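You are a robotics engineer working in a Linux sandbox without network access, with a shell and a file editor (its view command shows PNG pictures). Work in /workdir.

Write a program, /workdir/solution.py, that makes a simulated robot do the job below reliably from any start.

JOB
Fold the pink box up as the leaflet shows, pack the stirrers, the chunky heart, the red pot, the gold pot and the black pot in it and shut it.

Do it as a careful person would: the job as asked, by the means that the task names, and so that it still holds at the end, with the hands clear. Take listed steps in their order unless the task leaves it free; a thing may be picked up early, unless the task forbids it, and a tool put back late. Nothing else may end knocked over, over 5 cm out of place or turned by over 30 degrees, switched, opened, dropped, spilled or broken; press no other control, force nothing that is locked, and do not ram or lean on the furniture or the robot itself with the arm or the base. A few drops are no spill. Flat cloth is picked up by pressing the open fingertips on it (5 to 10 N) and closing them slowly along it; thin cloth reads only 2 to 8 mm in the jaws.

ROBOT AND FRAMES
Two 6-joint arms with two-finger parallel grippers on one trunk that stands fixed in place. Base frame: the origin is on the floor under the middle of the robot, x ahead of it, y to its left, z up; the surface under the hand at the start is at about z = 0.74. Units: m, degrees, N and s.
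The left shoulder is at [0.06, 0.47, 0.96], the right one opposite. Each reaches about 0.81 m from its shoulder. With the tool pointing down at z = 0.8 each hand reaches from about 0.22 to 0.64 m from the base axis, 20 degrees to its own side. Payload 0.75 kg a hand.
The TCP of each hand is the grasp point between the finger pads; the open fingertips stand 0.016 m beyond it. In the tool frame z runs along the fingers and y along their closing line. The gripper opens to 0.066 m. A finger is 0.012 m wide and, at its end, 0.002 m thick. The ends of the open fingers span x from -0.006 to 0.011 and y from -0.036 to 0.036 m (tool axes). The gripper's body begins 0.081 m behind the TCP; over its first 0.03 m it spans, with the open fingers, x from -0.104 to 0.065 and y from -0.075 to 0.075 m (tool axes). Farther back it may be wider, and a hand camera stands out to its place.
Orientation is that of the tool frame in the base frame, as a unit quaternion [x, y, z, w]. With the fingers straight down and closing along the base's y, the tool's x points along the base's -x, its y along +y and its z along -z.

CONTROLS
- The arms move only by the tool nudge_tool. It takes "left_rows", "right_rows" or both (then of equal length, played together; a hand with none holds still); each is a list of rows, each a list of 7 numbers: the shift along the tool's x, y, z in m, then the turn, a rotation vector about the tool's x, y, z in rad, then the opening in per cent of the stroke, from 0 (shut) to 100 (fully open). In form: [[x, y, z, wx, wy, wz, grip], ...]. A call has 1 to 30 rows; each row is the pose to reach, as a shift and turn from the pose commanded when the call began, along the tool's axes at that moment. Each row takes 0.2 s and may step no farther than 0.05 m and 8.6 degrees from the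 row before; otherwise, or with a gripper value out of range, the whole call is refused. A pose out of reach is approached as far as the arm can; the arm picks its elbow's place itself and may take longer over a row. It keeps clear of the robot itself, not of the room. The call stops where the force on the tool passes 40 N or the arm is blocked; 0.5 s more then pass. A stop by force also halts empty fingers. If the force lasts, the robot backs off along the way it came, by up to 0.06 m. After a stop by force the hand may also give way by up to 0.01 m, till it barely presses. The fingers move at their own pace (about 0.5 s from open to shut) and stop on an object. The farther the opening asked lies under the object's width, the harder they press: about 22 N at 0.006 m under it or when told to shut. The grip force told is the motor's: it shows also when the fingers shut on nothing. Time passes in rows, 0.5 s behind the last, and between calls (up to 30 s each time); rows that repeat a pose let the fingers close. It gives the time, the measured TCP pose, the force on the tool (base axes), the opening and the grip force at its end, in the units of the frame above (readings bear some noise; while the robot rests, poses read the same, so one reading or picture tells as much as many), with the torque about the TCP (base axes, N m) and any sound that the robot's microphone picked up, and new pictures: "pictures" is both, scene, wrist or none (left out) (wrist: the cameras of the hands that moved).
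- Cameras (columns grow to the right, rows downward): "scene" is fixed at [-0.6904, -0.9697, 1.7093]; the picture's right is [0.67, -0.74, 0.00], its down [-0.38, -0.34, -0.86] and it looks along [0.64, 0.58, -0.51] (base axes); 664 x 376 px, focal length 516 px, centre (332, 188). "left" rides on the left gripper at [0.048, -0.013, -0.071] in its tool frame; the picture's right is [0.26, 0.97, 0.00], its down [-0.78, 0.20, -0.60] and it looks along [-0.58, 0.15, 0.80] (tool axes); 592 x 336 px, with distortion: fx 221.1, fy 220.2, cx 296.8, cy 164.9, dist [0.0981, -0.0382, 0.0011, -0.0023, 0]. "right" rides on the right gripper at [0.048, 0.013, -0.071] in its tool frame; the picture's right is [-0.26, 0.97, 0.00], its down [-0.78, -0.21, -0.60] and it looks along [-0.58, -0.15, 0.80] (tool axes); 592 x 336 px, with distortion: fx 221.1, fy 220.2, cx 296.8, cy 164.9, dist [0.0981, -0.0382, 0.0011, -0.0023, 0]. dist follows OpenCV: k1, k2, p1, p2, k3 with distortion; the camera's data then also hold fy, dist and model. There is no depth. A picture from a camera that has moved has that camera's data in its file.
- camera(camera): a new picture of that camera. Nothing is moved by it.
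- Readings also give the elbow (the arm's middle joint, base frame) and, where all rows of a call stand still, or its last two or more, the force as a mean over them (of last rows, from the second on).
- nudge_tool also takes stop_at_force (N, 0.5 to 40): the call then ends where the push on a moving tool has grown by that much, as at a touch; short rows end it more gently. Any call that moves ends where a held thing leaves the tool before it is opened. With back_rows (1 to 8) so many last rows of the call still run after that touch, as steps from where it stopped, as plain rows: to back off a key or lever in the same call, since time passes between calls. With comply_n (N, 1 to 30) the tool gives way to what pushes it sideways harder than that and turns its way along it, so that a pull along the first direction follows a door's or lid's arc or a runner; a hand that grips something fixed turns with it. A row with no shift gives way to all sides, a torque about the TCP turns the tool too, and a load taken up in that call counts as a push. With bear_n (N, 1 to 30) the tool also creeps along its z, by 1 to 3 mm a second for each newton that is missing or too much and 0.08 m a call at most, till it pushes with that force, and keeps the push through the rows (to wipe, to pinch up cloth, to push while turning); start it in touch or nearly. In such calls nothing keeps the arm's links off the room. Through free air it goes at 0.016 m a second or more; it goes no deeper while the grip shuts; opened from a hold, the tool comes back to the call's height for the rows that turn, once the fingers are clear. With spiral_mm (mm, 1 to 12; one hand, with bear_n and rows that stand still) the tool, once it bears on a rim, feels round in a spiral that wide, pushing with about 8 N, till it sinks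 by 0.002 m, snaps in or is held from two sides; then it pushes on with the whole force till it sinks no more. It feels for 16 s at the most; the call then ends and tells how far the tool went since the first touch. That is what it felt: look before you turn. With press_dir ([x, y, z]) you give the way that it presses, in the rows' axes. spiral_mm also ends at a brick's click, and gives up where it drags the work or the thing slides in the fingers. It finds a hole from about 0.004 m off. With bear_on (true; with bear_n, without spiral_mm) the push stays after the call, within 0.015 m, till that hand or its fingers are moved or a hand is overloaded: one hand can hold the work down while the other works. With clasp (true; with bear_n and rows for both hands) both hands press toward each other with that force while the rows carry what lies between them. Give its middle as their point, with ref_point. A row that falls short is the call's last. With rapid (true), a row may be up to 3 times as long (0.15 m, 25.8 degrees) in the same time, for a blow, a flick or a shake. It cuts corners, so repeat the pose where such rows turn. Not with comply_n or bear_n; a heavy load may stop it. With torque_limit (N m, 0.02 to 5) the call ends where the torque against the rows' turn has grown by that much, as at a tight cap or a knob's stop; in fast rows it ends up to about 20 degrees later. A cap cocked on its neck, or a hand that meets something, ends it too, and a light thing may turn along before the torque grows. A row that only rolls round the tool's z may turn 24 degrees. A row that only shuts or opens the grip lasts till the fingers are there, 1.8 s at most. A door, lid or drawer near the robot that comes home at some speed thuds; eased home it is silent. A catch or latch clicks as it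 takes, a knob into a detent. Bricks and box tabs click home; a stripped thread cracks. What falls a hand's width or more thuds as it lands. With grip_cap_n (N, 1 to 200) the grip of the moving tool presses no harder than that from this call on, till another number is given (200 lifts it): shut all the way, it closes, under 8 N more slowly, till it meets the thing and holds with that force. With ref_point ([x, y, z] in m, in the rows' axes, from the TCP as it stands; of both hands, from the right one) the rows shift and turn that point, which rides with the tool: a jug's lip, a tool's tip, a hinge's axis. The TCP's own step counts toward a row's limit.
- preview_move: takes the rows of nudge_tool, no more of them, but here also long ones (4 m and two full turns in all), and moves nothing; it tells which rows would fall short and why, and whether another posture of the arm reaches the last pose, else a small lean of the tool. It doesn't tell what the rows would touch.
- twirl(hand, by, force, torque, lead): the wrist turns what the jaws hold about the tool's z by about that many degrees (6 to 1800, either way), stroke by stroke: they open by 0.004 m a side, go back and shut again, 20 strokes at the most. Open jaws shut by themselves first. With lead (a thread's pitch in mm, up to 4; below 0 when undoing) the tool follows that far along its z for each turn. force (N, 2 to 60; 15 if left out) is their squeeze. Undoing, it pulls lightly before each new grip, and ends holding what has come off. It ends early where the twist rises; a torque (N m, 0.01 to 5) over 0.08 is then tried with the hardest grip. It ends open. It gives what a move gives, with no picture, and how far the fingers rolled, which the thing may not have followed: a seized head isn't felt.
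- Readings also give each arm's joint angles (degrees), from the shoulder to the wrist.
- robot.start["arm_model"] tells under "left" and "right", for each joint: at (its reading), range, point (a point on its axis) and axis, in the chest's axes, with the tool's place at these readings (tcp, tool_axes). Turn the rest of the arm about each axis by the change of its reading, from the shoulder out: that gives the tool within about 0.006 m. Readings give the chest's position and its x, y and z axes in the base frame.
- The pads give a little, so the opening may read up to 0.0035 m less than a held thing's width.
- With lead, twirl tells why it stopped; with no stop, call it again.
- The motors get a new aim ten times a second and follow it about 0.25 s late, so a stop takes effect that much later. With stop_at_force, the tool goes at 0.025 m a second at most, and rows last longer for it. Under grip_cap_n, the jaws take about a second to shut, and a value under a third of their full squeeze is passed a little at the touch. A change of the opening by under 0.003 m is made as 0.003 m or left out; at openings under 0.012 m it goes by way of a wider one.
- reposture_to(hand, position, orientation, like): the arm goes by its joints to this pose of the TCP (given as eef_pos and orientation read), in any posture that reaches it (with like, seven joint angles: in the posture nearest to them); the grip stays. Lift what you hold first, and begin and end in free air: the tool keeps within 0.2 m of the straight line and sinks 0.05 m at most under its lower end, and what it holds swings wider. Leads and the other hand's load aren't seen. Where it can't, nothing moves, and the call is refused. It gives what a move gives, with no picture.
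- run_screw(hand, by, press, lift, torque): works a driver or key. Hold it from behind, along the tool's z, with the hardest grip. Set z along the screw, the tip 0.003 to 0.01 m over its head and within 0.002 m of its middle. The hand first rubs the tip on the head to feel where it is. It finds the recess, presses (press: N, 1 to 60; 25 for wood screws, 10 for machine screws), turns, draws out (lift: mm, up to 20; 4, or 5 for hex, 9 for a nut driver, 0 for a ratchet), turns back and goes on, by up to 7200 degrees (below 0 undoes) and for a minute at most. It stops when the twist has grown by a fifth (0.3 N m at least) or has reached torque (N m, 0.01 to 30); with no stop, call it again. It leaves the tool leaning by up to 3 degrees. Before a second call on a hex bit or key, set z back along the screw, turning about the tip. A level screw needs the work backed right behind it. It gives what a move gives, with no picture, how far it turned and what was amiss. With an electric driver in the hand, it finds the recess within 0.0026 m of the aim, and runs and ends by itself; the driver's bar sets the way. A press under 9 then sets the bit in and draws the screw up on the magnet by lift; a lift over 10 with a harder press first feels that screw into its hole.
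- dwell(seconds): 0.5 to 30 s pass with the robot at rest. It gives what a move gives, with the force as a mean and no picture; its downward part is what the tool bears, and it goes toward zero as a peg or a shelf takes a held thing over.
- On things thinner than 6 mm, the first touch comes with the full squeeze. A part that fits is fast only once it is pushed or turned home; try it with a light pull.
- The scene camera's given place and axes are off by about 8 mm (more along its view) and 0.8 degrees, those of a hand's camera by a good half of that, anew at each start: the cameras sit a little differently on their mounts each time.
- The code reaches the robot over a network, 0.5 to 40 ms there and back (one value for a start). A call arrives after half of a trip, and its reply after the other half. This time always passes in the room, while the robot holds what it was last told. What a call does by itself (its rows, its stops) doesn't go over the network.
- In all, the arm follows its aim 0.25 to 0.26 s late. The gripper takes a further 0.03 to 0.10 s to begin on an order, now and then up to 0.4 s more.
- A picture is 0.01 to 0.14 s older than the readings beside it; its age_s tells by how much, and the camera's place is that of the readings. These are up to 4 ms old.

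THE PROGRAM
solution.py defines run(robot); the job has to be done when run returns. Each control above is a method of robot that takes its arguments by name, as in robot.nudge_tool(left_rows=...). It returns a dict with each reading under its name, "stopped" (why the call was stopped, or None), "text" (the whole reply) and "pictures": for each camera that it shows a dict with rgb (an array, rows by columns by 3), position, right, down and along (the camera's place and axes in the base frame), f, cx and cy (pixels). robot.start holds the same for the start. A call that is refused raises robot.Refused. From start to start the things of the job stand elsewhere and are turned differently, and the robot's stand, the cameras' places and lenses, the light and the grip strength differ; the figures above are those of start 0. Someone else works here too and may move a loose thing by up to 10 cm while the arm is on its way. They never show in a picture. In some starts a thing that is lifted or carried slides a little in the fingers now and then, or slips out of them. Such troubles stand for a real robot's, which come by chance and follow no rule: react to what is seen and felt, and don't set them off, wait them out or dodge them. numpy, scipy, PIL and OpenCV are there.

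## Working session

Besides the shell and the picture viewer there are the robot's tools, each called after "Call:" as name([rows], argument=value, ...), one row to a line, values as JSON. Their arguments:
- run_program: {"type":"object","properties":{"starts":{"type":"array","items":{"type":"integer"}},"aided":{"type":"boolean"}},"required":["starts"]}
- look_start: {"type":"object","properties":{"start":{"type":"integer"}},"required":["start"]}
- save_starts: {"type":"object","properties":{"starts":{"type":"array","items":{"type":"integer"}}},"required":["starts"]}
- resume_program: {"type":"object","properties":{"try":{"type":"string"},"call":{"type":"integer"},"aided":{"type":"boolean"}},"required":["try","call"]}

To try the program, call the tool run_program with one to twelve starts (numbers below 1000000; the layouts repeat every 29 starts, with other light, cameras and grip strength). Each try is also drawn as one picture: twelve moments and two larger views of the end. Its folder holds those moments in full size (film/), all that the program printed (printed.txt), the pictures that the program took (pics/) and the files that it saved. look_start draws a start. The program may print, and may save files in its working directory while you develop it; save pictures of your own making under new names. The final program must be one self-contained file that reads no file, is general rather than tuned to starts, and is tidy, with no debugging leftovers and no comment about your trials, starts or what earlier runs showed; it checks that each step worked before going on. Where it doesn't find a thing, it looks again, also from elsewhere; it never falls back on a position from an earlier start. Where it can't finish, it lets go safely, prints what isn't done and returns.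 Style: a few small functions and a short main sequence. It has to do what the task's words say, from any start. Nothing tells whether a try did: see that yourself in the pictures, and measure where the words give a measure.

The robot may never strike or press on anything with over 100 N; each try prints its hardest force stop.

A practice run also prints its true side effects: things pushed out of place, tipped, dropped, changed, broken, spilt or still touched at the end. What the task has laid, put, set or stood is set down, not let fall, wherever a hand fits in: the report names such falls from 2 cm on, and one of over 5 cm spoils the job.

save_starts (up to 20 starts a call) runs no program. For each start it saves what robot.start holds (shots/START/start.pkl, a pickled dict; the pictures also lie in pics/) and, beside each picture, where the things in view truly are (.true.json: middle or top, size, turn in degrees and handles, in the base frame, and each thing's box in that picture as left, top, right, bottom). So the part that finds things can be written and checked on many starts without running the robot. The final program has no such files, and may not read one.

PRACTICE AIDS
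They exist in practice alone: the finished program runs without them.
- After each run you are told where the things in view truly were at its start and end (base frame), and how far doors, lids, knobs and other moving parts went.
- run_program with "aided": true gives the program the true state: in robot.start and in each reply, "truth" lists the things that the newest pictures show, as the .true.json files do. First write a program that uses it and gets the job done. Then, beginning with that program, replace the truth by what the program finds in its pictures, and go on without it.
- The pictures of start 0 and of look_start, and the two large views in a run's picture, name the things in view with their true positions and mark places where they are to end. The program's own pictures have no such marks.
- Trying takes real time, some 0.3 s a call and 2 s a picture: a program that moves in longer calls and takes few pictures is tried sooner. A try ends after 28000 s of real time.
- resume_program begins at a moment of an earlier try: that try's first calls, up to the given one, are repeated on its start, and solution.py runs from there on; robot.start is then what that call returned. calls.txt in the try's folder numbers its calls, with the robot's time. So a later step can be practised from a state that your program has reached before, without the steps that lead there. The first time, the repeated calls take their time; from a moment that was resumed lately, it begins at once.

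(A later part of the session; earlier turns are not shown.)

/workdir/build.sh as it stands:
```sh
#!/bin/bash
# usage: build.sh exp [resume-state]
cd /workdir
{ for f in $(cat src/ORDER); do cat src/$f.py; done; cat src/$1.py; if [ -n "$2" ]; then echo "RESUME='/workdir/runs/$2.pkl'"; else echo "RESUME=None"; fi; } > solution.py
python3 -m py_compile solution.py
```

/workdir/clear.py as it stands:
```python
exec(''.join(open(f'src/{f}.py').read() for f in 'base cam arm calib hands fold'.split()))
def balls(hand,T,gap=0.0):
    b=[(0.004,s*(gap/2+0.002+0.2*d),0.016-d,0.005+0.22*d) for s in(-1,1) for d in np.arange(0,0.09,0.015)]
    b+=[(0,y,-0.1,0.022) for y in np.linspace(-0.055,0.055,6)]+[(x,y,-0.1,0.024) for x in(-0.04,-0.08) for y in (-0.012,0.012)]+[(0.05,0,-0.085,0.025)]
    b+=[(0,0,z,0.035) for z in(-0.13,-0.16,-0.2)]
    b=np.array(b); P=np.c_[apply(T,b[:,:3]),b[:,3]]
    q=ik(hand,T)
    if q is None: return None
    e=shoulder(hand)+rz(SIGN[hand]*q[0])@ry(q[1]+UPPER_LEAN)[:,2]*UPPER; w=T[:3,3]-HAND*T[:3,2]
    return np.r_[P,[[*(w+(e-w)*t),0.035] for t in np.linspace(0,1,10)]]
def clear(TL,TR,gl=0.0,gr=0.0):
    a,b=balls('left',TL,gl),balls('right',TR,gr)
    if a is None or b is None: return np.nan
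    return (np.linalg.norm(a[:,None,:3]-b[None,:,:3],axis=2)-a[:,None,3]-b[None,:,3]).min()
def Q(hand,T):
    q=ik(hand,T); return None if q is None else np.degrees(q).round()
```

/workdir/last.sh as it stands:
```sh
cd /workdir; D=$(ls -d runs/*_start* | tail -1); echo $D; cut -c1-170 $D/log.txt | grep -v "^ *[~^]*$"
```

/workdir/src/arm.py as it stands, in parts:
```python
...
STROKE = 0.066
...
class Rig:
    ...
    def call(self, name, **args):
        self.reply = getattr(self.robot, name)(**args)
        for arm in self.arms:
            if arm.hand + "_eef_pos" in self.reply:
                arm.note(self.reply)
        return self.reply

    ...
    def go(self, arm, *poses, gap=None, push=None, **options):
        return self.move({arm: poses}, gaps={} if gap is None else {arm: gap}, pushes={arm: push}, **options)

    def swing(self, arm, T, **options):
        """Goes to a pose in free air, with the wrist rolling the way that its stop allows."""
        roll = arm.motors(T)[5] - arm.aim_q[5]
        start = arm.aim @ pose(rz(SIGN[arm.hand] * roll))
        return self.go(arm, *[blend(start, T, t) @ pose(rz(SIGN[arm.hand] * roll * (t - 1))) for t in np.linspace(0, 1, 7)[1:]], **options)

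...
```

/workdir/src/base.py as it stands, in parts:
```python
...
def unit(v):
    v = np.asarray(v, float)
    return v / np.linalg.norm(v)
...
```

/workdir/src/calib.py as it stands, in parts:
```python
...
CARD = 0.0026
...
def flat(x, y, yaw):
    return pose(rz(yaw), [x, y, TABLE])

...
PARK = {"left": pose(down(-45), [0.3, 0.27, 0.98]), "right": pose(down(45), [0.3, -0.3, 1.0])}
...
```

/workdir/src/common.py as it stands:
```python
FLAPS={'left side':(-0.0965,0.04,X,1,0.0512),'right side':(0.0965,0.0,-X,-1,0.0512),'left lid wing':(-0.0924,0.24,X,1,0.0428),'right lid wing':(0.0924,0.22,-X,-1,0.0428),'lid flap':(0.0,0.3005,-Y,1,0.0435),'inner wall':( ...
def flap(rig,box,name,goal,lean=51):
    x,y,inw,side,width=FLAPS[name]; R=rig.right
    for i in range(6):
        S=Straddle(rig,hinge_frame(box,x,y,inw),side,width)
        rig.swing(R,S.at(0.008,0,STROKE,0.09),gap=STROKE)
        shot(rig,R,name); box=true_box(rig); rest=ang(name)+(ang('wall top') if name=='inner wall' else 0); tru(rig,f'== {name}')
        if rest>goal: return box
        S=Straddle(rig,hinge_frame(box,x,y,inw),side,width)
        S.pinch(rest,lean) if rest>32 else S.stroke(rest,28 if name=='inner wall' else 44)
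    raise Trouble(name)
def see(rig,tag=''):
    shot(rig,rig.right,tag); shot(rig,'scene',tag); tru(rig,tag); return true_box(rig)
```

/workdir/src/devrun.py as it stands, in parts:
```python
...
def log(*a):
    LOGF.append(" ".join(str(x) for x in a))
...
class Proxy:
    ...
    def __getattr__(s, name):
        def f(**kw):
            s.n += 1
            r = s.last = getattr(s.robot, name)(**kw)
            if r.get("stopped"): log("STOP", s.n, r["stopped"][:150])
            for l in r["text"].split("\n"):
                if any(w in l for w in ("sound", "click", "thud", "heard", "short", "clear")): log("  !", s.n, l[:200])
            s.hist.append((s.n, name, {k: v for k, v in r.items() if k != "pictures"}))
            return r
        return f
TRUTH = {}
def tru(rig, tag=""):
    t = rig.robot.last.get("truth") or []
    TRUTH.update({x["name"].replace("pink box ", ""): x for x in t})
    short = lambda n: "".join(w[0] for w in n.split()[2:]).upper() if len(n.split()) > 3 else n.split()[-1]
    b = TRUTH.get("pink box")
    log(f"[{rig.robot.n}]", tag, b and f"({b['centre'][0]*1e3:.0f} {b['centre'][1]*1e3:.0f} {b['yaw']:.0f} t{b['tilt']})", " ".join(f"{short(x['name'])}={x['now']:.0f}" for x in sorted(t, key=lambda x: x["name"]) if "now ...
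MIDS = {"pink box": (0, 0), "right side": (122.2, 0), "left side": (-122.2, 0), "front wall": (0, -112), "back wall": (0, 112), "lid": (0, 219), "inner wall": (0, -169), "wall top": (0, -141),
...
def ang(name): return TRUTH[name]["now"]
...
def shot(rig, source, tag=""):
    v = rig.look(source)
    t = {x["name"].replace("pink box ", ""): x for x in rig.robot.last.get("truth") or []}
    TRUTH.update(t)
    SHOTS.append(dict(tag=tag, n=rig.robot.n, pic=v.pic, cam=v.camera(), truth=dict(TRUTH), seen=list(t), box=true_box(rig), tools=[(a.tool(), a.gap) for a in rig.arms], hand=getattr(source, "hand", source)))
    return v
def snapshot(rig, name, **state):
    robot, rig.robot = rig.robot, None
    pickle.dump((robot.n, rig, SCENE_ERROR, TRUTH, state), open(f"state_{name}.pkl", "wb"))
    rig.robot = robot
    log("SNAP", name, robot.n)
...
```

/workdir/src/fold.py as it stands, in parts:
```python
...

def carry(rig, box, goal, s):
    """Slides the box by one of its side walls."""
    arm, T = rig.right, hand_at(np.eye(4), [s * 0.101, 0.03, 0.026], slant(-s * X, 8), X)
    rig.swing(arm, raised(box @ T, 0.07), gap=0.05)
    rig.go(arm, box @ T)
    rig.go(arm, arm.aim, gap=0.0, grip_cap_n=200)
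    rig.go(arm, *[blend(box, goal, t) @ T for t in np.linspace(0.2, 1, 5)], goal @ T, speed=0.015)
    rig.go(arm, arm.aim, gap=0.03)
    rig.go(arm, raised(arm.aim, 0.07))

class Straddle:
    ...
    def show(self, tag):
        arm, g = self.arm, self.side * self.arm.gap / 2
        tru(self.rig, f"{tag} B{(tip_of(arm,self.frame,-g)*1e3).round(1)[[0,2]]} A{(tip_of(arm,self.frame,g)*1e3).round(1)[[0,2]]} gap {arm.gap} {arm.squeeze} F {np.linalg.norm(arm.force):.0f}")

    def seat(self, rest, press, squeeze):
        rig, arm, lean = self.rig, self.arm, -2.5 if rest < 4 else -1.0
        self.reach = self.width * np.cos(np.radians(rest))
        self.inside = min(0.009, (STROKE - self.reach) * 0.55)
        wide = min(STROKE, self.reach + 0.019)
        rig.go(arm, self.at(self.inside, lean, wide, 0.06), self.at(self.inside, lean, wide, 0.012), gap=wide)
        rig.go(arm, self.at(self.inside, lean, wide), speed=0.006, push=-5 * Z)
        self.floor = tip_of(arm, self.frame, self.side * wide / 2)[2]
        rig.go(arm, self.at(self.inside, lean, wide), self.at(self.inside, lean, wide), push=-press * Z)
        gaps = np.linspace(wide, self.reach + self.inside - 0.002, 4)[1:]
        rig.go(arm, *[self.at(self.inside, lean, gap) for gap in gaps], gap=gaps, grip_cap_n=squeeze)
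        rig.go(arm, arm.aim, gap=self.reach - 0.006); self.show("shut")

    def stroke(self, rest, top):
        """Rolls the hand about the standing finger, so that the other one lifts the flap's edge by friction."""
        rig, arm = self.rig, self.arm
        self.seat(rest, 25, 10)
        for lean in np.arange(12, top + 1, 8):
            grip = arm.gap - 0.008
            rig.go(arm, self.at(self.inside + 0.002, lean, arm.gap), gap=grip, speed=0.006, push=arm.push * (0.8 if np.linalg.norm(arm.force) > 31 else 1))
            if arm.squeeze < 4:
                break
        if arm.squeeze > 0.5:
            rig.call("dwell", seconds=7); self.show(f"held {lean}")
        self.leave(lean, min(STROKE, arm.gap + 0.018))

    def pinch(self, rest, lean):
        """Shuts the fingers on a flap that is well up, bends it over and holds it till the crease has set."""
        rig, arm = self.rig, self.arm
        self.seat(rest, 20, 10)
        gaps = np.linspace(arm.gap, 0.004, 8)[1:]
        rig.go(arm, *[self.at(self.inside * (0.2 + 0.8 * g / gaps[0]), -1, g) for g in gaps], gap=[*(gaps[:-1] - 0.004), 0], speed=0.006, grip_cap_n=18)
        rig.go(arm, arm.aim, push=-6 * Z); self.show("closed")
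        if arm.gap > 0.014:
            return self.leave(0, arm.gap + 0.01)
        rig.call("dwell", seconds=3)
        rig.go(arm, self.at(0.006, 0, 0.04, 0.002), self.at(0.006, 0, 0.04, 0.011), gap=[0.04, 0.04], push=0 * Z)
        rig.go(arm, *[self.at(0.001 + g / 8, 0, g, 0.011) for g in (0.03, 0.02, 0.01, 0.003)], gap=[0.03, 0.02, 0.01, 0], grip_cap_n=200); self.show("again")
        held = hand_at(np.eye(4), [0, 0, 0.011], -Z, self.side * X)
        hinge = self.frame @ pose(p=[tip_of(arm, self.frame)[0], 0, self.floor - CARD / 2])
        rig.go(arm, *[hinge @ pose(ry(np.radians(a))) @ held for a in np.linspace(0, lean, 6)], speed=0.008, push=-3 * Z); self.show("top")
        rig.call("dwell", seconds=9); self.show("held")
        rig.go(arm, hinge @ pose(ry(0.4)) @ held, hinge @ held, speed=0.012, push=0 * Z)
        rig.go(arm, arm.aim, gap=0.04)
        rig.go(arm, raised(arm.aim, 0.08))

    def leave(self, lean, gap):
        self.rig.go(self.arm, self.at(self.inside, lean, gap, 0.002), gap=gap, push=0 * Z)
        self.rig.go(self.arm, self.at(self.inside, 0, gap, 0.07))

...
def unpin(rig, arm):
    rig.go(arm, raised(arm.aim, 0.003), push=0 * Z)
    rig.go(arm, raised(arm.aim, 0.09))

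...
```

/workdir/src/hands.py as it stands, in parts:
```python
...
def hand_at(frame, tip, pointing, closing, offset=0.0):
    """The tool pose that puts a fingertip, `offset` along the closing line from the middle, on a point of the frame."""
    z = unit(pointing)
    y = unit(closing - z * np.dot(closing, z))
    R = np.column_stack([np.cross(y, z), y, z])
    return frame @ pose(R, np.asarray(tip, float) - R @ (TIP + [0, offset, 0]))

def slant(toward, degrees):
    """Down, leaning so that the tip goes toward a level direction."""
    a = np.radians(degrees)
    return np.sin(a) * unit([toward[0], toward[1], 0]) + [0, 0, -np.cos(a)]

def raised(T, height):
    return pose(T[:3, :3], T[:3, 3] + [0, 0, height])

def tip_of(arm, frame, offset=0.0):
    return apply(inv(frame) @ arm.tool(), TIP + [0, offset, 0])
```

```bash
cd /workdir; cat > src/e21.py <<'E'
def tab():
    f,w,i=np.radians([ang('front wall'),ang('wall top'),ang('inner wall')])
    a=np.array([f,f+w,f+w+i]); l=np.array([51,6.9,52.4])
    return f"tab u {-(l*np.cos(a)).sum():.2f} z {1.2+(l*np.sin(a)).sum():.2f} {np.degrees([f,w,i]).round(1)}"
def experiment(rig, box=None):
    L,R=rig.arms
    def at(z): return hand_at(box,[-0.05,-0.083,z],-Z,-Y)
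    rig.go(L,at(0.09),at(0.015),gap=0.03)
    rig.go(L,at(0.015),at(0.015),gap=0,grip_cap_n=10); shot(rig,L); log(tab())
    def top(z): return hand_at(box,[0.07,-0.082,z],unit(slant(-Y,15)+slant(-X,15)+Z),-X)
    rig.go(R,raised(R.aim,0.03),gap=0); rig.swing(R,top(0.1))
    rig.go(R,top(0.062)); rig.go(R,top(0.056),speed=0.004); tru(rig,f'{tip_of(R,box)}')
    for f in (10,20,26,32):
        rig.go(R,top(0.055),top(0.055),push=-f*Z); rig.call('dwell',seconds=1); tru(rig); log(f,tip_of(R,box),R.force,tab())
    for g in (0.008,0.009,0.010,0.011):
        rig.go(L,L.aim,L.aim,gap=g); rig.call('dwell',seconds=1); tru(rig); log(g,L.gap,L.squeeze,R.force,tab())
    rig.go(L,L.aim,L.aim,gap=0,grip_cap_n=200); rig.call('dwell',seconds=1); tru(rig); log(L.gap,L.squeeze,R.force,tab())
    rig.go(L,L.aim,gap=0.05); unpin(rig,R); rig.go(L,at(0.1)); box=see(rig,'home'); log(tab())
    snapshot(rig,'home',box=box)
E
./build.sh e21 043_start20/state_rolled; python3 - <<'E'
exec(open('/workdir/clear.py').read())
box=flat(0.371,-0.089,np.radians(178))
a=hand_at(box,[-0.05,-0.083,0.015],-Z,-Y); b=hand_at(box,[0.07,-0.082,0.055],unit(slant(-Y,15)+slant(-X,15)+Z),-X)
print(clear(a,b,0.01),clear(a,raised(b,0.045),0.01),Q('left',a),Q('right',b))
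E
```

```text
0.034487949479087204 0.039297191899549076 [52. 72. 22. -0. 86. 50.] [ 65.  33.  95. -15.  33. 171.]
```

```bash
cd /workdir; python3 - <<'E'
exec(open('/workdir/clear.py').read())
box=flat(0.371,-0.089,np.radians(178))
for lx in (-0.03,-0.04):
  for sy,sx,c in ((15,15,X),(25,15,-X),(25,20,-X),(15,22,X),(25,20,X)):
    a=hand_at(box,[lx,-0.083,0.015],-Z,-Y); b=hand_at(box,[0.075,-0.082,0.055],unit(slant(-Y,sy)+slant(-X,sx)+Z),c)
    print(lx,sy,sx,c[0],round(clear(a,b,0.01),3),round(clear(a,raised(b,0.045),0.01),3),Q('left',a),Q('right',b))
E
```

```text
-0.03 15 15 1.0 0.02 0.016 [54. 65. 37. -0. 78. 52.] [ 66.  33.  94. -15.  34.  -8.]
-0.03 25 15 -1.0 0.024 0.025 [54. 65. 37. -0. 78. 52.] [ 64.  30. 105. -13.  17. 172.]
-0.03 25 20 -1.0 0.029 0.027 [54. 65. 37. -0. 78. 52.] [  67.   30.  107.  -38.   15. -163.]
-0.03 15 22 1.0 0.028 0.027 [54. 65. 37. -0. 78. 52.] [ 69.  33.  96. -31.  32.   8.]
-0.03 25 20 1.0 0.029 0.027 [54. 65. 37. -0. 78. 52.] [ 67.  30. 105. -35.  17.  15.]
-0.04 15 15 1.0 0.03 0.02 [53. 68. 31. -0. 81. 51.] [ 66.  33.  94. -15.  34.  -8.]
-0.04 25 15 -1.0 0.033 0.035 [53. 68. 31. -0. 81. 51.] [ 64.  30. 105. -13.  17. 172.]
-0.04 25 20 -1.0 0.038 0.037 [53. 68. 31. -0. 81. 51.] [  67.   30.  107.  -38.   15. -163.]
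-0.04 15 22 1.0 0.037 0.031 [53. 68. 31. -0. 81. 51.] [ 69.  33.  96. -31.  32.   8.]
-0.04 25 20 1.0 0.038 0.037 [53. 68. 31. -0. 81. 51.] [ 67.  30. 105. -35.  17.  15.]
```

```bash
cd /workdir; sed -i 's/\[-0.05,-0.083,z\]/[-0.04,-0.083,z]/; s/\[0.07,-0.082,z\],unit(slant(-Y,15)+slant(-X,15)+Z),-X)/[0.075,-0.082,z],unit(slant(-Y,15)+slant(-X,22)+Z),X)/' src/e21.py; ./build.sh e21 043_start20/state_rolled
```

```text
(no output)
```

Call:
resume_program(try="043_start20", call=286, aided=true)

```text
start 20: the program ran to its end; ended at 587 s after 31 calls; force stops 0; side effects: none; picture: runs/046_start20/film.png
truly, at the start (base frame, m): pink box middle [0.382, -0.135, 0.741], turned 173.0 degrees; stirrers middle [0.476, 0.175, 0.748], turned -93.0 degrees; pink box inside top [0.382, -0.137, 0.743], turned 173.0 degrees; chunky heart middle [0.579, 0.203, 0.749], turned -89.0 degrees; red pot middle [0.386, 0.18, 0.755], turned -136.0 degrees; gold pot middle [0.303, 0.199, 0.755], turned -81.0 degrees; black pot middle [0.461, 0.333, 0.755], turned 150.0 degrees; pink box right front ear middle [0.276, -0.008, 0.741], turned to -0.0 degrees (shut 90.0, open 0.0); pink box right side middle [0.261, -0.12, 0.741], turned to 0.0 degrees (shut 90.0, open 0.0); pink box front wall middle [0.397, -0.024, 0.741], turned to -0.0 degrees (shut 90.0, open 0.0); pink box wall top middle [0.4, 0.005, 0.741], turned to -0.0 degrees (shut 90.0, open 0.0); pink box inner wall middle [0.404, 0.033, 0.741], turned to -0.0 degrees (shut 90.0, open 0.0); pink box right back ear middle [0.247, -0.23, 0.741], turned to 0.0 degrees (shut 90.0, open 0.0); pink box back wall middle [0.368, -0.246, 0.741], turned to -0.0 degrees (shut 90.0, open 0.0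); pink box left front ear middle [0.518, -0.039, 0.741], turned to -0.0 degrees (shut 90.0, open 0.0); pink box left side middle [0.504, -0.15, 0.741], turned to 0.0 degrees (shut 90.0, open 0.0)
truly, at the end (base frame, m): pink box middle [0.37, -0.09, 0.741], turned 178.0 degrees; stirrers middle [0.476, 0.175, 0.748], turned -93.0 degrees; pink box inside top [0.37, -0.092, 0.743], turned 178.0 degrees; chunky heart middle [0.579, 0.203, 0.749], turned -89.0 degrees; red pot middle [0.386, 0.18, 0.755], turned -136.0 degrees; gold pot middle [0.303, 0.199, 0.755], turned -81.0 degrees; black pot middle [0.461, 0.333, 0.755], turned 150.0 degrees; pink box wall top middle [0.372, -0.006, 0.792], turned to 92.9 degrees (shut 90.0, open 0.0); pink box front wall middle [0.372, -0.003, 0.767], turned to 89.5 degrees (shut 90.0, open 0.0); pink box inner wall middle [0.372, -0.01, 0.767], turned to 86.3 degrees (shut 90.0, open 0.0); pink box right front ear middle [0.305, -0.005, 0.767], turned to 89.6 degrees (shut 90.0, open 0.0); pink box left side middle [0.466, -0.093, 0.767], turned to 89.8 degrees (shut 90.0, open 0.0); pink box right side middle [0.273, -0.087, 0.767], turned to 89.8 degrees (shut 90.0, open 0.0); pink box left back ear middle [0.435, -0.177, 0.767], turned to 86.7 degrees (shut 90.0, open 0.0); pink box right back ear middle [0.299, -0.173, 0.767], turned to 86.8 degrees (shut 90.0, open 0.0); pink box back wall middle [0.366, -0.202, 0.741], turned to 0.0 degrees (shut 90.0, open 0.0)
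truly, parts that move: pink box right front ear turns from 90 (shut) to 0 (open) degrees: -0 at the start, -0 to 89.6 on the way, 89.6 at the end; pink box right side turns from 90 (shut) to 0 (open) degrees: 0 at the start, 0 to 89.8 on the way, 89.8 at the end; pink box front wall turns from 90 (shut) to 0 (open) degrees: -0 at the start, -0 to 90.5 on the way, 89.5 at the end; pink box wall top turns from 90 (shut) to 0 (open) degrees: -0 at the start, -0 to 94.1 on the way, 92.9 at the end; pink box inner wall turns from 90 (shut) to 0 (open) degrees: -0 at the start, -0 to 109.5 on the way, 86.3 at the end; pink box right back ear turns from 90 (shut) to 0 (open) degrees: 0 at the start, 0 to 86.9 on the way, 86.8 at the end; pink box back wall turns from 90 (shut) to 0 (open) degrees: -0 at the start, -0 to -0 on the way, 0 at the end; pink box left front ear turns from 90 (shut) to 0 (open) degrees: -0 at the start, -0 to -0 on the way, -0 at the end
```

```bash
cd /workdir; ./last.sh | grep -v '^\['
```

```text
runs/046_start20
tab u 6.42 z 2.09 [ 90.   70.6 109.5]
10 [ 0.0763 -0.0819  0.0556] [ 1.5 -1.3 12.2] tab u 6.45 z 1.99 [ 90.   71.5 108.6]
20 [ 0.0761 -0.0811  0.0553] [ 0.2 -0.8 18.7] tab u 6.48 z 1.56 [ 90.5  74.7 105.5]
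26 [ 0.0763 -0.0808  0.0548] [ 1.5  2.1 24.3] tab u 6.41 z 1.04 [ 90.5  79.2 101.2]
  ! 300 heard: click, click
32 [ 0.0763 -0.0805  0.0545] [ 2.4  2.4 28.7] tab u 6.34 z 0.91 [ 90.5  80.3 100.2]
0.008 0.0087 12.9 [ 2.6  2.5 29.9] tab u 6.45 z 0.78 [90.5 81.4 99. ]
0.009 0.0081 33.1 [ 3.5  2.8 28.9] tab u 6.34 z -0.40 [90.4 91.3 89.3]
0.01 0.0111 0.5 [ 2.5  3.5 29. ] tab u 7.51 z -0.72 [90.5 93.8 85.5]
0.011 0.0111 0.8 [ 2.4  3.1 29.7] tab u 7.42 z -0.73 [90.5 93.9 85.5]
0.0084 32.7 [ 2.8  3.4 28.8] tab u 6.32 z -0.73 [90.4 94.1 86.5]
tab u 7.64 z -0.48 [89.5 92.9 86.3]
SNAP home 317
real 22 cpu 1
```

```bash
cd /workdir
python3 - <<'E'
s=open('src/fold.py').read()
s=s.replace('''speed=0.006, push=arm.push * (0.8 if np.linalg.norm(arm.force) > 31 else 1))
            if arm.squeeze < 4:
                break''','''speed=0.006, push=arm.push * (0.8 if np.linalg.norm(arm.force) > 31 else 1), grip_cap_n=max(3.0, 10.5 - 0.17 * lean)); self.show(f"lean {lean}")
            if arm.squeeze < 1:
                break''')
open('src/fold.py','w').write(s)
E
cat > src/e22.py <<'E'
def experiment(rig, box=None):
    L,R=rig.arms
    rig.go(L,PARK['left'])
    for n in ('left lid wing','right lid wing'):
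        box=flap(rig,box,n,70,54)
    snapshot(rig,'wings',box=box)
    box=flap(rig,box,'lid flap',50,22)
    box=see(rig,'flap')
    snapshot(rig,'flap',box=box)
E
./build.sh e22 046_start20/state_home
```

```text
(no output)
```

Call:
resume_program(try="046_start20", call=317, aided=true)

```text
start 20: the program ran to its end; ended at 789 s after 122 calls; force stops 0; side effects: none; picture: runs/047_start20/film.png
truly, at the start (base frame, m): pink box middle [0.382, -0.135, 0.741], turned 173.0 degrees; stirrers middle [0.476, 0.175, 0.748], turned -93.0 degrees; pink box inside top [0.382, -0.137, 0.743], turned 173.0 degrees; chunky heart middle [0.579, 0.203, 0.749], turned -89.0 degrees; red pot middle [0.386, 0.18, 0.755], turned -136.0 degrees; gold pot middle [0.303, 0.199, 0.755], turned -81.0 degrees; black pot middle [0.461, 0.333, 0.755], turned 150.0 degrees; pink box right front ear middle [0.276, -0.008, 0.741], turned to -0.0 degrees (shut 90.0, open 0.0); pink box right side middle [0.261, -0.12, 0.741], turned to 0.0 degrees (shut 90.0, open 0.0); pink box front wall middle [0.397, -0.024, 0.741], turned to -0.0 degrees (shut 90.0, open 0.0); pink box wall top middle [0.4, 0.005, 0.741], turned to -0.0 degrees (shut 90.0, open 0.0); pink box inner wall middle [0.404, 0.033, 0.741], turned to -0.0 degrees (shut 90.0, open 0.0); pink box right back ear middle [0.247, -0.23, 0.741], turned to 0.0 degrees (shut 90.0, open 0.0); pink box back wall middle [0.368, -0.246, 0.741], turned to -0.0 degrees (shut 90.0, open 0.0); pink box left front ear middle [0.518, -0.039, 0.741], turned to -0.0 degrees (shut 90.0, open 0.0); pink box left side middle [0.504, -0.15, 0.741], turned to 0.0 degrees (shut 90.0, open 0.0)
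truly, at the end (base frame, m): pink box middle [0.365, -0.088, 0.741], turned 175.0 degrees; stirrers middle [0.476, 0.175, 0.748], turned -93.0 degrees; pink box inside top [0.365, -0.09, 0.743], turned 175.0 degrees; chunky heart middle [0.579, 0.203, 0.749], turned -89.0 degrees; red pot middle [0.386, 0.18, 0.755], turned -136.0 degrees; gold pot middle [0.303, 0.199, 0.755], turned -81.0 degrees; black pot middle [0.461, 0.333, 0.755], turned 150.0 degrees; pink box right lid wing middle [0.233, -0.3, 0.742], turned to 0.1 degrees (shut 90.0, open 0.0); pink box lid middle [0.345, -0.307, 0.741], turned to -0.0 degrees (shut 90.0, open 0.0); pink box right back ear middle [0.289, -0.166, 0.767], turned to 86.6 degrees (shut 90.0, open 0.0); pink box back wall middle [0.355, -0.2, 0.741], turned to 0.0 degrees (shut 90.0, open 0.0); pink box lid flap middle [0.336, -0.409, 0.742], turned to 0.4 degrees (shut 90.0, open 0.0); pink box left lid wing middle [0.439, -0.318, 0.761], turned to 83.4 degrees (shut 90.0, open 0.0); pink box right side middle [0.269, -0.079, 0.767], turned to 89.5 degrees (shut 90.0, open 0.0); pink box left back ear middle [0.425, -0.179, 0.767], turned to 86.6 degrees (shut 90.0, open 0.0); pink box left side middle [0.461, -0.097, 0.767], turned to 89.5 degrees (shut 90.0, open 0.0)
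truly, parts that move: pink box right front ear turns from 90 (shut) to 0 (open) degrees: -0 at the start, -0 to -0 on the way, -0 at the end; pink box right side turns from 90 (shut) to 0 (open) degrees: 0 at the start, 0 to 89.8 on the way, 89.5 at the end; pink box front wall turns from 90 (shut) to 0 (open) degrees: -0 at the start, -0 to 90.5 on the way, 89.5 at the end; pink box wall top turns from 90 (shut) to 0 (open) degrees: -0 at the start, -0 to 94.1 on the way, 92.8 at the end; pink box inner wall turns from 90 (shut) to 0 (open) degrees: -0 at the start, -0 to 109.5 on the way, 86.3 at the end; pink box right back ear turns from 90 (shut) to 0 (open) degrees: 0 at the start, 0 to 86.9 on the way, 86.6 at the end; pink box back wall turns from 90 (shut) to 0 (open) degrees: -0 at the start, -0.2 to -0 on the way, 0 at the end; pink box left front ear turns from 90 (shut) to 0 (open) degrees: -0 at the start, -0 to -0 on the way, -0 at the end
Traceback (most recent call last):
  File "solution.py", line 740, in run
    experiment(rig, **state)
    ~~~~~~~~~~^^^^^^^^^^^^^^
  File "solution.py", line 763, in experiment
    box=flap(rig,box,n,70,54)
  File "solution.py", line 756, in flap
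    raise Trouble(name)
<run_path>.Trouble: right lid wing
```

```bash
cd /workdir; ./last.sh | sed -E 's/ ([LR]BE|[LR]FE|[LR]S|FW|IW|WT)=[0-9]+//g'
```

```text
runs/047_start20
[320] == left lid wing (370 -90 178 t0)
[325] shut B[-45.4   1.2] A[8.6 3.1] gap 0.054 9.1 F 18 (371 -90 178 t0)
[326] lean 12 B[-39.9  13.6] A[12.5  3.5] gap 0.0534 6.0 F 19 (370 -90 178 t0) LLW=17
[327] lean 20 B[-36.4  20.8] A[12.8  3.6] gap 0.0522 8.5 F 19 (370 -90 178 t0) LLW=28
[328] lean 28 B[-28.6  24.2] A[12.   3.4] gap 0.0456 0.0 F 14 (370 -90 178 t0) LLW=9
[332] == left lid wing (368 -89 178 t0) LLW=9
[337] shut B[-39.8   1.9] A[10.9  2.8] gap 0.0507 8.8 F 20 (368 -89 178 t0) LLW=10
[338] lean 12 B[-36.2  12.7] A[13.   3.3] gap 0.0501 6.3 F 19 (368 -89 177 t0) LLW=25
[339] lean 20 B[-33.   19.8] A[13.2  3.7] gap 0.0489 8.6 F 18 (368 -89 177 t0) LLW=35
[340] lean 28 B[-28.1  24.6] A[12.9  3.4] gap 0.0462 3.5 F 16 (368 -88 176 t0) LLW=42
[341] lean 36 B[-23.2  28.2] A[12.4  3.8] gap 0.0432 9.9 F 21 (367 -88 176 t0) LLW=48
[342] lean 44 B[-18.8  30.5] A[11.1  4. ] gap 0.0399 3.0 F 32 (364 -87 176 t0) LLW=52
[343] held 44 B[-18.5  30.3] A[11.3  3.8] gap 0.0399 3.0 F 30 (364 -87 176 t0) LLW=52
[347] == left lid wing (361 -87 176 t0) LLW=27
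[352] shut B[-38.1   2.7] A[9.  3.1] gap 0.0471 8.1 F 18 (361 -87 176 t0) LLW=28
[353] lean 12 B[-32.   12.6] A[12.1  3.7] gap 0.045 6.3 F 17 (360 -87 176 t0) LLW=44
[354] lean 20 B[-27.9  18. ] A[12.5  3.7] gap 0.0429 5.3 F 17 (360 -87 176 t0) LLW=54
[355] lean 28 B[-23.4  21.6] A[11.5  3.5] gap 0.0393 4.2 F 16 (360 -87 175 t0) LLW=63
[356] lean 36 B[-20.2  24.2] A[9.2 3.9] gap 0.0357 9.0 F 23 (359 -87 175 t0) LLW=69
[357] lean 44 B[-16.3  26.7] A[9.1 3.9] gap 0.0342 3.8 F 31 (358 -86 175 t0) LLW=74
[358] held 44 B[-15.9  26.7] A[9.4 3.8] gap 0.0342 3.5 F 31 (358 -86 175 t0) LLW=74
[362] == left lid wing (356 -85 175 t0) LLW=42
[367] shut B[-16.6   2.1] A[11.3  3. ] gap 0.0279 5.8 F 20 (356 -85 175 t0) LLW=61
[369] closed B[0.5 3.4] A[4.4 3.5] gap 0.0039 4.3 F 0 (357 -84 174 t0) LLW=82
[372] again B[-7.3 19.5] A[-3.7 19.4] gap 0.0036 7.9 F 9 (360 -84 175 t0) LLW=83
[373] top B[ 1.9 10.9] A[3.7 8.5] gap 0.003 5.0 F 14 (367 -83 174 t0) LLW=142
[374] held B[ 2.2 11.2] A[4.  8.8] gap 0.003 5.0 F 13 (367 -84 174 t0) LLW=141
[379] == left lid wing (365 -88 175 t0) LLW=83
[381] == right lid wing (365 -88 175 t0) LLW=83
  ! 382 right hand out of reach, approached as far as the arm can: row 3 (row 3: the arm would meet the robot's body; short by 0.02 m and 0.0 degrees)
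  ! 383 right hand out of reach, approached as far as the arm can: row 2 (row 2: the arm would meet the robot's body; short by 0.008 m and 0.0 degrees)
  ! 384 right hand out of reach, approached as far as the arm can: row 1 (row 1: the arm would meet the robot's body; short by 0.003 m and 0.0 degrees)
  ! 385 right hand out of reach, approached as far as the arm can: row 1 (row 1: the arm would meet the robot's body; short by 0.006 m and 1.0 degrees)
  ! 386 right hand out of reach, approached as far as the arm can: row 1 (row 1: the arm would meet the robot's body; short by 0.007 m and 1.0 degrees)
[386] shut B[-42.   50.4] A[-4.2 51.9] gap 0.0378 0.1 F 3 (365 -88 175 t0) LLW=83
[387] lean 12 B[-23.4  52.1] A[ 4.8 46.3] gap 0.0288 0.1 F 8 (365 -88 175 t0) LLW=83
[391] == right lid wing (365 -88 175 t0) LLW=83
  ! 392 right hand out of reach, approached as far as the arm can: row 3 (row 3: the arm would meet the robot's body; short by 0.021 m and 0.0 degrees)
  ! 393 right hand out of reach, approached as far as the arm can: row 1 (row 1: the arm would meet the robot's body; short by 0.003 m and 0.0 degrees)
  ! 394 right hand out of reach, approached as far as the arm can: row 1 (row 1: the arm would meet the robot's body; short by 0.006 m and 1.0 degrees)
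  ! 395 right hand out of reach, approached as far as the arm can: row 1 (row 1: the arm would meet the robot's body; short by 0.007 m and 2.0 degrees)
  ! 396 right hand out of reach, approached as far as the arm can: row 1 (row 1: the arm would meet the robot's body; short by 0.005 m and 1.0 degrees)
[396] shut B[-47.9  51.6] A[-0.3 53.6] gap 0.0477 0.0 F 4 (365 -88 175 t0) LLW=83
[397] lean 12 B[-33.7  58.7] A[ 4.2 50.6] gap 0.0387 0.0 F 8 (365 -88 175 t0) LLW=83
[401] == right lid wing (365 -88 175 t0) LLW=83
  ! 402 right hand out of reach, approached as far as the arm can: row 3 (row 3: the arm would meet the robot's body; short by 0.021 m and 0.0 degrees)
  ! 403 right hand out of reach, approached as far as the arm can: row 2 (row 2: the arm would meet the robot's body; short by 0.007 m and 0.0 degrees)
  ! 404 right hand out of reach, approached as far as the arm can: row 1 (row 1: the arm would meet the robot's body; short by 0.004 m and 0.0 degrees)
  ! 405 right hand out of reach, approached as far as the arm can: row 1 (row 1: the arm would meet the robot's body; short by 0.005 m and 1.0 degrees)
[406] shut B[-47.   51.2] A[-2.4 52.8] gap 0.0447 0.2 F 4 (365 -88 175 t0) LLW=83
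[407] lean 12 B[-29.9  56.1] A[ 5.1 48.8] gap 0.0357 0.1 F 7 (365 -88 175 t0) LLW=83
[411] == right lid wing (365 -88 175 t0) LLW=83
  ! 412 right hand out of reach, approached as far as the arm can: row 3 (row 3: the arm would meet the robot's body; short by 0.021 m and 0.0 degrees)
  ! 413 right hand out of reach, approached as far as the arm can: row 1 (row 1: the arm would meet the robot's body; short by 0.004 m and 0.0 degrees)
  ! 414 right hand out of reach, approached as far as the arm can: row 2 (row 2: the arm would meet the robot's body; short by 0.006 m and 1.0 degrees)
[416] shut B[-39.4  48.4] A[-1.9 49.3] gap 0.0375 0.2 F 3 (365 -88 175 t0) LLW=83
[417] lean 12 B[-21.2  57. ] A[ 6.7 51.3] gap 0.0285 0.1 F 7 (365 -88 175 t0) LLW=83
[421] == right lid wing (365 -88 175 t0) LLW=83
  ! 422 right hand out of reach, approached as far as the arm can: row 3 (row 3: the arm would meet the robot's body; short by 0.017 m and 0.0 degrees)
  ! 423 right hand out of reach, approached as far as the arm can: row 1 (row 1: the arm would meet the robot's body; short by 0.005 m and 0.0 degrees)
  ! 424 right hand out of reach, approached as far as the arm can: row 1 (row 1: the arm would meet the robot's body; short by 0.005 m and 1.0 degrees)
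  ! 425 right hand out of reach, approached as far as the arm can: row 1 (row 1: the arm would meet the robot's body; short by 0.005 m and 1.0 degrees)
  ! 426 right hand out of reach, approached as far as the arm can: row 1 (row 1: the arm would meet the robot's body; short by 0.003 m and 1.0 degrees)
[426] shut B[-42.3  48.4] A[-2.7 49.9] gap 0.0396 0.1 F 4 (365 -88 175 t0) LLW=83
[427] lean 12 B[-24.5  53.6] A[ 5.4 47.4] gap 0.0306 0.0 F 8 (365 -88 175 t0) LLW=83
[431] == right lid wing (365 -88 175 t0) LLW=83
  ! 432 right hand out of reach, approached as far as the arm can: row 3 (row 3: the arm would meet the robot's body; short by 0.019 m and 0.0 degrees)
  ! 433 right hand out of reach, approached as far as the arm can: row 2 (row 2: the arm would meet the robot's body; short by 0.009 m and 0.0 degrees)
  ! 434 right hand out of reach, approached as far as the arm can: row 2 (row 2: the arm would meet the robot's body; short by 0.006 m and 1.0 degrees)
  ! 435 right hand out of reach, approached as far as the arm can: row 1 (row 1: the arm would meet the robot's body; short by 0.005 m and 1.0 degrees)
  ! 436 right hand out of reach, approached as far as the arm can: row 1 (row 1: the arm would meet the robot's body; short by 0.006 m and 1.0 degrees)
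[436] shut B[-44.8  52. ] A[-2.8 53.7] gap 0.042 0.0 F 3 (365 -88 175 t0) LLW=83
[437] lean 12 B[-27.2  53.5] A[ 6.3 46.6] gap 0.0342 0.1 F 7 (365 -88 175 t0) LLW=83
Traceback (most recent call last):
  File "solution.py", line 740, in run
    experiment(rig, **state)
  File "solution.py", line 763, in experiment
    box=flap(rig,box,n,70,54)
  File "solution.py", line 756, in flap
    raise Trouble(name)
<run_path>.Trouble: right lid wing
real 88 cpu 2
```

```bash
cd /workdir; python3 - <<'E'
s=open('src/fold.py').read()
s=s.replace('''def carry(rig, box, goal, s):''','''def carry(rig, box, goal, s, wall=82):''').replace("hand_at(np.eye(4), [s * 0.101, 0.03, 0.026], slant(-s * X, 8), X)","hand_at(np.eye(4), [s * (0.0965 + 0.026 * np.cos(np.radians(wall))), 0.03, 0.026], slant(-s * X, 90 - wall), X)")
s=s.replace('''; self.show(f"lean {lean}")''','')
open('src/fold.py','w').write(s)
s=open('src/devrun.py').read()
s=s.replace('''if "now" in x and abs(x["now"]) > 1.5))''','''if "now" in x and abs(x["now"]) > 1.5 and short(x["name"]) not in HIDE))''').replace("TRUTH = {}","TRUTH = {}\nHIDE = set()")
s=s.replace('''            for l in r["text"].split("\\n"):''','''            if "out of reach" in r["text"]:
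                s.short = getattr(s, "_short", 0) if False else s.__dict__.get("short", 0) + 1
                if s.short > 4: raise RuntimeError("short again: " + str(s.n))
            for l in r["text"].split("\\n"):''').replace('''getattr(s, "_short", 0) if False else ''','')
open('src/devrun.py','w').write(s)
E
cat > src/e22.py <<'E'
def experiment(rig, box=None):
    L,R=rig.arms
    HIDE.update('LBE RBE LFE RFE LS RS FW IW WT'.split())
    rig.go(L,PARK['left'])
    box=flap(rig,box,'left lid wing',70,54)
    carry(rig,box,flat(0.39,-0.07,np.pi),-1,90); box=see(rig)
    box=flap(rig,box,'right lid wing',70,54)
    snapshot(rig,'wings',box=box)
    box=flap(rig,box,'lid flap',50,22)
    box=see(rig,'flap')
    snapshot(rig,'flap',box=box)
E
./build.sh e22 046_start20/state_home
```

```text
(no output)
```

Call:
resume_program(try="046_start20", call=317, aided=true)

```text
start 20: the program ran to its end; ended at 946 s after 170 calls; force stops 1, the hardest at 43 N; side effects: none; picture: runs/048_start20/film.png
truly, at the start (base frame, m): pink box middle [0.382, -0.135, 0.741], turned 173.0 degrees; stirrers middle [0.476, 0.175, 0.748], turned -93.0 degrees; pink box inside top [0.382, -0.137, 0.743], turned 173.0 degrees; chunky heart middle [0.579, 0.203, 0.749], turned -89.0 degrees; red pot middle [0.386, 0.18, 0.755], turned -136.0 degrees; gold pot middle [0.303, 0.199, 0.755], turned -81.0 degrees; black pot middle [0.461, 0.333, 0.755], turned 150.0 degrees; pink box right front ear middle [0.276, -0.008, 0.741], turned to -0.0 degrees (shut 90.0, open 0.0); pink box right side middle [0.261, -0.12, 0.741], turned to 0.0 degrees (shut 90.0, open 0.0); pink box front wall middle [0.397, -0.024, 0.741], turned to -0.0 degrees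 (shut 90.0, open 0.0); pink box wall top middle [0.4, 0.005, 0.741], turned to -0.0 degrees (shut 90.0, open 0.0); pink box inner wall middle [0.404, 0.033, 0.741], turned to -0.0 degrees (shut 90.0, open 0.0); pink box right back ear middle [0.247, -0.23, 0.741], turned to 0.0 degrees (shut 90.0, open 0.0); pink box back wall middle [0.368, -0.246, 0.741], turned to -0.0 degrees (shut 90.0, open 0.0); pink box left front ear middle [0.518, -0.039, 0.741], turned to -0.0 degrees (shut 90.0, open 0.0); pink box left side middle [0.504, -0.15, 0.741], turned to 0.0 degrees (shut 90.0, open 0.0)
truly, at the end (base frame, m): pink box middle [0.444, -0.053, 0.741], turned 178.0 degrees; stirrers middle [0.476, 0.175, 0.748], turned -93.0 degrees; pink box inside top [0.444, -0.054, 0.743], turned 178.0 degrees; chunky heart middle [0.579, 0.203, 0.749], turned -89.0 degrees; red pot middle [0.386, 0.18, 0.755], turned -136.0 degrees; gold pot middle [0.303, 0.199, 0.755], turned -81.0 degrees; black pot middle [0.461, 0.333, 0.755], turned 150.0 degrees; pink box lid flap middle [0.436, -0.362, 0.761], turned to 65.6 degrees (shut 90.0, open 0.0); pink box lid middle [0.438, -0.272, 0.741], turned to 0.0 degrees (shut 90.0, open 0.0); pink box right lid wing middle [0.344, -0.272, 0.761], turned to 83.6 degrees (shut 90.0, open 0.0); pink box left lid wing middle [0.533, -0.278, 0.761], turned to 80.7 degrees (shut 90.0, open 0.0); pink box back wall middle [0.441, -0.165, 0.741], turned to -0.0 degrees (shut 90.0, open 0.0); pink box right back ear middle [0.374, -0.136, 0.767], turned to 86.2 degrees (shut 90.0, open 0.0); pink box left back ear middle [0.51, -0.14, 0.767], turned to 86.2 degrees (shut 90.0, open 0.0); pink box wall top middle [0.447, 0.031, 0.792],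 turned to 92.3 degrees (shut 90.0, open 0.0); pink box front wall middle [0.447, 0.034, 0.767], turned to 89.5 degrees (shut 90.0, open 0.0)
truly, parts that move: pink box right front ear turns from 90 (shut) to 0 (open) degrees: -0 at the start, -0 to 89.6 on the way, 89.6 at the end; pink box right side turns from 90 (shut) to 0 (open) degrees: 0 at the start, 0 to 89.8 on the way, 89.4 at the end; pink box front wall turns from 90 (shut) to 0 (open) degrees: -0 at the start, -0 to 89.5 on the way, 89.5 at the end; pink box wall top turns from 90 (shut) to 0 (open) degrees: -0 at the start, -0 to 92.9 on the way, 92.3 at the end; pink box inner wall turns from 90 (shut) to 0 (open) degrees: -0 at the start, -0 to 86.5 on the way, 86.5 at the end; pink box right back ear turns from 90 (shut) to 0 (open) degrees: 0 at the start, 0 to 86.8 on the way, 86.2 at the end; pink box back wall turns from 90 (shut) to 0 (open) degrees: -0 at the start, -0.2 to -0 on the way, -0 at the end; pink box left front ear turns from 90 (shut) to 0 (open) degrees: -0 at the start, -0 to 89.6 on the way, 89.6 at the end
```

```bash
cd /workdir; ./last.sh | tail -n +14
```

```text
[373] top B[-0.4 11.4] A[1.7 8.5] gap 0.0036 5.6 F 19 (364 -84 174 t0) LLW=139
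[374] held B[-0.2 11.9] A[2. 9.] gap 0.0036 5.2 F 18 (364 -84 174 t0) LLW=138
[379] == left lid wing (363 -88 174 t0) LLW=81
[387]  (394 -70 179 t0) 
[389] == right lid wing (394 -70 179 t0) LLW=81
[394] shut B[-41.2   0.9] A[8.  2.7] gap 0.0492 8.5 F 31 (394 -70 179 t0) LLW=81
[400] held 44 B[-22.2  34.3] A[9.2 4.2] gap 0.0435 2.5 F 27 (398 -68 179 t0) LLW=81 RLW=52
STOP 401 stopped in row 1 (right hand): the force on the tool passed its limit at 43 N (the readings are from after the stop); the commanded pose is now the me
[404] == right lid wing (401 -67 179 t0) LLW=81 RLW=27
[409] shut B[-34.8   1.5] A[10.5  2.6] gap 0.0453 9.1 F 26 (401 -67 179 t0) LLW=81 RLW=27
[415] held 44 B[-12.1  28.5] A[14.8  4.1] gap 0.0363 3.2 F 27 (405 -64 180 t0) LLW=81 RLW=82
[419] == right lid wing (407 -64 180 t0) LLW=81 RLW=46
[424] shut B[-15.6   1.9] A[10.2  2.8] gap 0.0258 2.9 F 16 (407 -64 180 t0) LLW=81 RLW=65
[426] closed B[-2.7  2.6] A[8.4 2.8] gap 0.0111 16.2 F 7 (407 -63 180 t0) LLW=81 RLW=89
[429] again B[ 5.  19.3] A[ 8.  19.3] gap 0.003 8.2 F 15 (418 -62 179 t0) LLW=81 RLW=85
[430] top B[24.  13.3] A[25.7 11.2] gap 0.0027 7.0 F 12 (420 -60 180 t0) LLW=81 RLW=140
[431] held B[24.3 12.9] A[25.8 11. ] gap 0.0024 7.4 F 9 (420 -60 180 t0) LLW=81 RLW=141
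[436] == right lid wing (419 -62 180 t0) LLW=81 RLW=84
SNAP wings 436
[438] == lid flap (419 -62 180 t0) LLW=81 RLW=84
[443] shut B[-42.2   0.7] A[5.1 2.8] gap 0.0474 8.2 F 25 (420 -66 180 t0) LLW=81 RLW=84
[449] held 44 B[-23.4  31.1] A[6.4 4. ] gap 0.0402 3.7 F 32 (427 -59 179 t0) LLW=81 LF=46 RLW=84
[453] == lid flap (430 -56 179 t0) LLW=81 LF=23 RLW=84
[458] shut B[-34.1   1.7] A[9.4 2.7] gap 0.0435 9.2 F 21 (430 -57 179 t0) LLW=81 LF=23 RLW=84
[464] held 44 B[-19.1  28.2] A[7.6 4.1] gap 0.036 4.1 F 32 (433 -53 179 t0) LLW=81 LF=69 RLW=84
[468] == lid flap (434 -52 179 t0) LLW=81 LF=38 RLW=84
[473] shut B[-20.   2.] A[9.9 2.8] gap 0.03 4.1 F 16 (434 -53 179 t0) LLW=81 LF=51 RLW=84
[475] closed B[2.3 2.9] A[4.7 2.9] gap 0.0024 15.6 F 4 (434 -53 179 t0) LLW=81 LF=88 RLW=84
[478] again B[ 2.9 25.6] A[ 4.7 25.6] gap 0.0018 32.7 F 13 (444 -53 178 t0) LLW=81 LF=88 RLW=84
[479] top B[12.4 24.2] A[14.1 23.6] gap 0.0018 32.9 F 18 (444 -53 178 t0) LLW=81 LF=111 RLW=84
[480] held B[12.7 24.1] A[14.4 23.4] gap 0.0018 32.8 F 17 (444 -53 178 t0) LLW=81 LF=112 RLW=84
[485] == lid flap (444 -53 178 t0) LLW=81 LF=66 RLW=84
[487] flap (444 -53 178 t0) LLW=81 LF=66 RLW=84
SNAP flap 487
real 145 cpu 2
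```

```bash
cd /workdir
python3 - <<'E'
s=open('src/fold.py').read()
a=s.index("    def pinch(self"); b=s.index("    def leave(self")
s=s[:a]+'''    def opening(self, angle, lean):
        """The gap at which the outer finger holds the flap at an angle, by its face or by its tip."""
        t, l = np.radians([angle, lean])
        rise = CARD / 2 + 0.002 * np.sin(l)
        face = self.width * np.cos(t - l) + CARD / 2 * np.sin(t - l) + self.inside * np.cos(l) - rise * np.sin(l)
        return max(face, (CARD / 2 + self.inside * np.sin(t) + rise * np.cos(t)) / np.sin(t - l) if angle > 90 else 0)

    def turn_over(self, rest, top):
        """Closes on a flap that is well up and rolls it over, then holds it till the crease has set."""
        rig, arm = self.rig, self.arm
        self.seat(rest, 22, 10, 0.025)
        stop = np.degrees(np.arctan2(self.inside - self.width * np.cos(np.radians(180 - top)), -self.width * np.sin(np.radians(180 - top)))) % 180
        angles = np.r_[np.linspace(rest, 85, 5)[1:], np.linspace(85, top, 8)[1:]]
        leans = np.interp(angles, [85, top], [-1, min(48, top - 85)])
        gaps = np.array([self.opening(*state) for state in zip(angles, leans)])
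        path = [self.at(self.inside, *state) for state in zip(leans, gaps)]
        rig.go(arm, *path[:4], gap=gaps[:4] - 0.003, speed=0.003, grip_cap_n=22); self.show(f"closed {gaps[3]:.4f}")
        rig.go(arm, *path[4:], gap=gaps[4:] - np.where(angles[4:] > 140, 0.005, 0.003), speed=0.005); self.show(f"top {gaps[-1]:.4f}")
        rig.call("dwell", seconds=9); self.show("held")
        wide = self.opening(0.6 * top, 15) + 0.012
        rig.go(arm, self.at(self.inside, 35, 0.6 * wide), self.at(self.inside, 15, wide), gap=[0.6 * wide, wide], speed=0.008, push=-12 * Z)
        self.leave(10, wide)

'''+s[b:]
s=s.replace("def seat(self, rest, press, squeeze):","def seat(self, rest, press, squeeze, inside=0.009):")
s=s.replace("self.inside = min(0.009, (STROKE - self.reach) * 0.55)\n        wide = min(STROKE, self.reach + 0.019)","self.inside = min(inside, max(STROKE - self.reach - 0.008, (STROKE - self.reach) * 0.55))\n        wide = min(STROKE, self.reach + self.inside + 0.01)")
s=s.replace("rig.go(arm, arm.aim, gap=self.reach - 0.006); self.show(\"shut\")","")
s=s.replace("        self.seat(rest, 25, 10)\n","        self.seat(rest, 25, 10)\n        rig.go(arm, arm.aim, gap=self.reach - 0.006)\n")
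s=s.replace("grip_cap_n=max(3.0, 10.5 - 0.17 * lean)","grip_cap_n=11 - 0.13 * lean")
s=s.replace("        stop = np.degrees(np.arctan2(self.inside - self.width * np.cos(np.radians(180 - top)), -self.width * np.sin(np.radians(180 - top)))) % 180\n","")
open('src/fold.py','w').write(s)
s=open('src/common.py').read()
s=s.replace("lean=51","top=134").replace("S.pinch(rest,lean)","S.turn_over(rest,top)")
open('src/common.py','w').write(s)
E
cat > src/e22.py <<'E'
def experiment(rig, box=None):
    L,R=rig.arms
    HIDE.update('LBE RBE LFE RFE LS RS FW IW WT'.split())
    rig.go(L,PARK['left'])
    box=flap(rig,box,'left lid wing',70,155)
    carry(rig,box,flat(0.378,-0.08,np.pi),-1,90); box=see(rig)
    box=flap(rig,box,'right lid wing',70,155)
    snapshot(rig,'wings',box=box)
    box=flap(rig,box,'lid flap',50,110)
    carry(rig,box,flat(0.37,-0.08,np.pi),-1,90)
    box=see(rig,'flap')
    snapshot(rig,'flap',box=box)
E
./build.sh e22 046_start20/state_home
```

```text
(no output)
```

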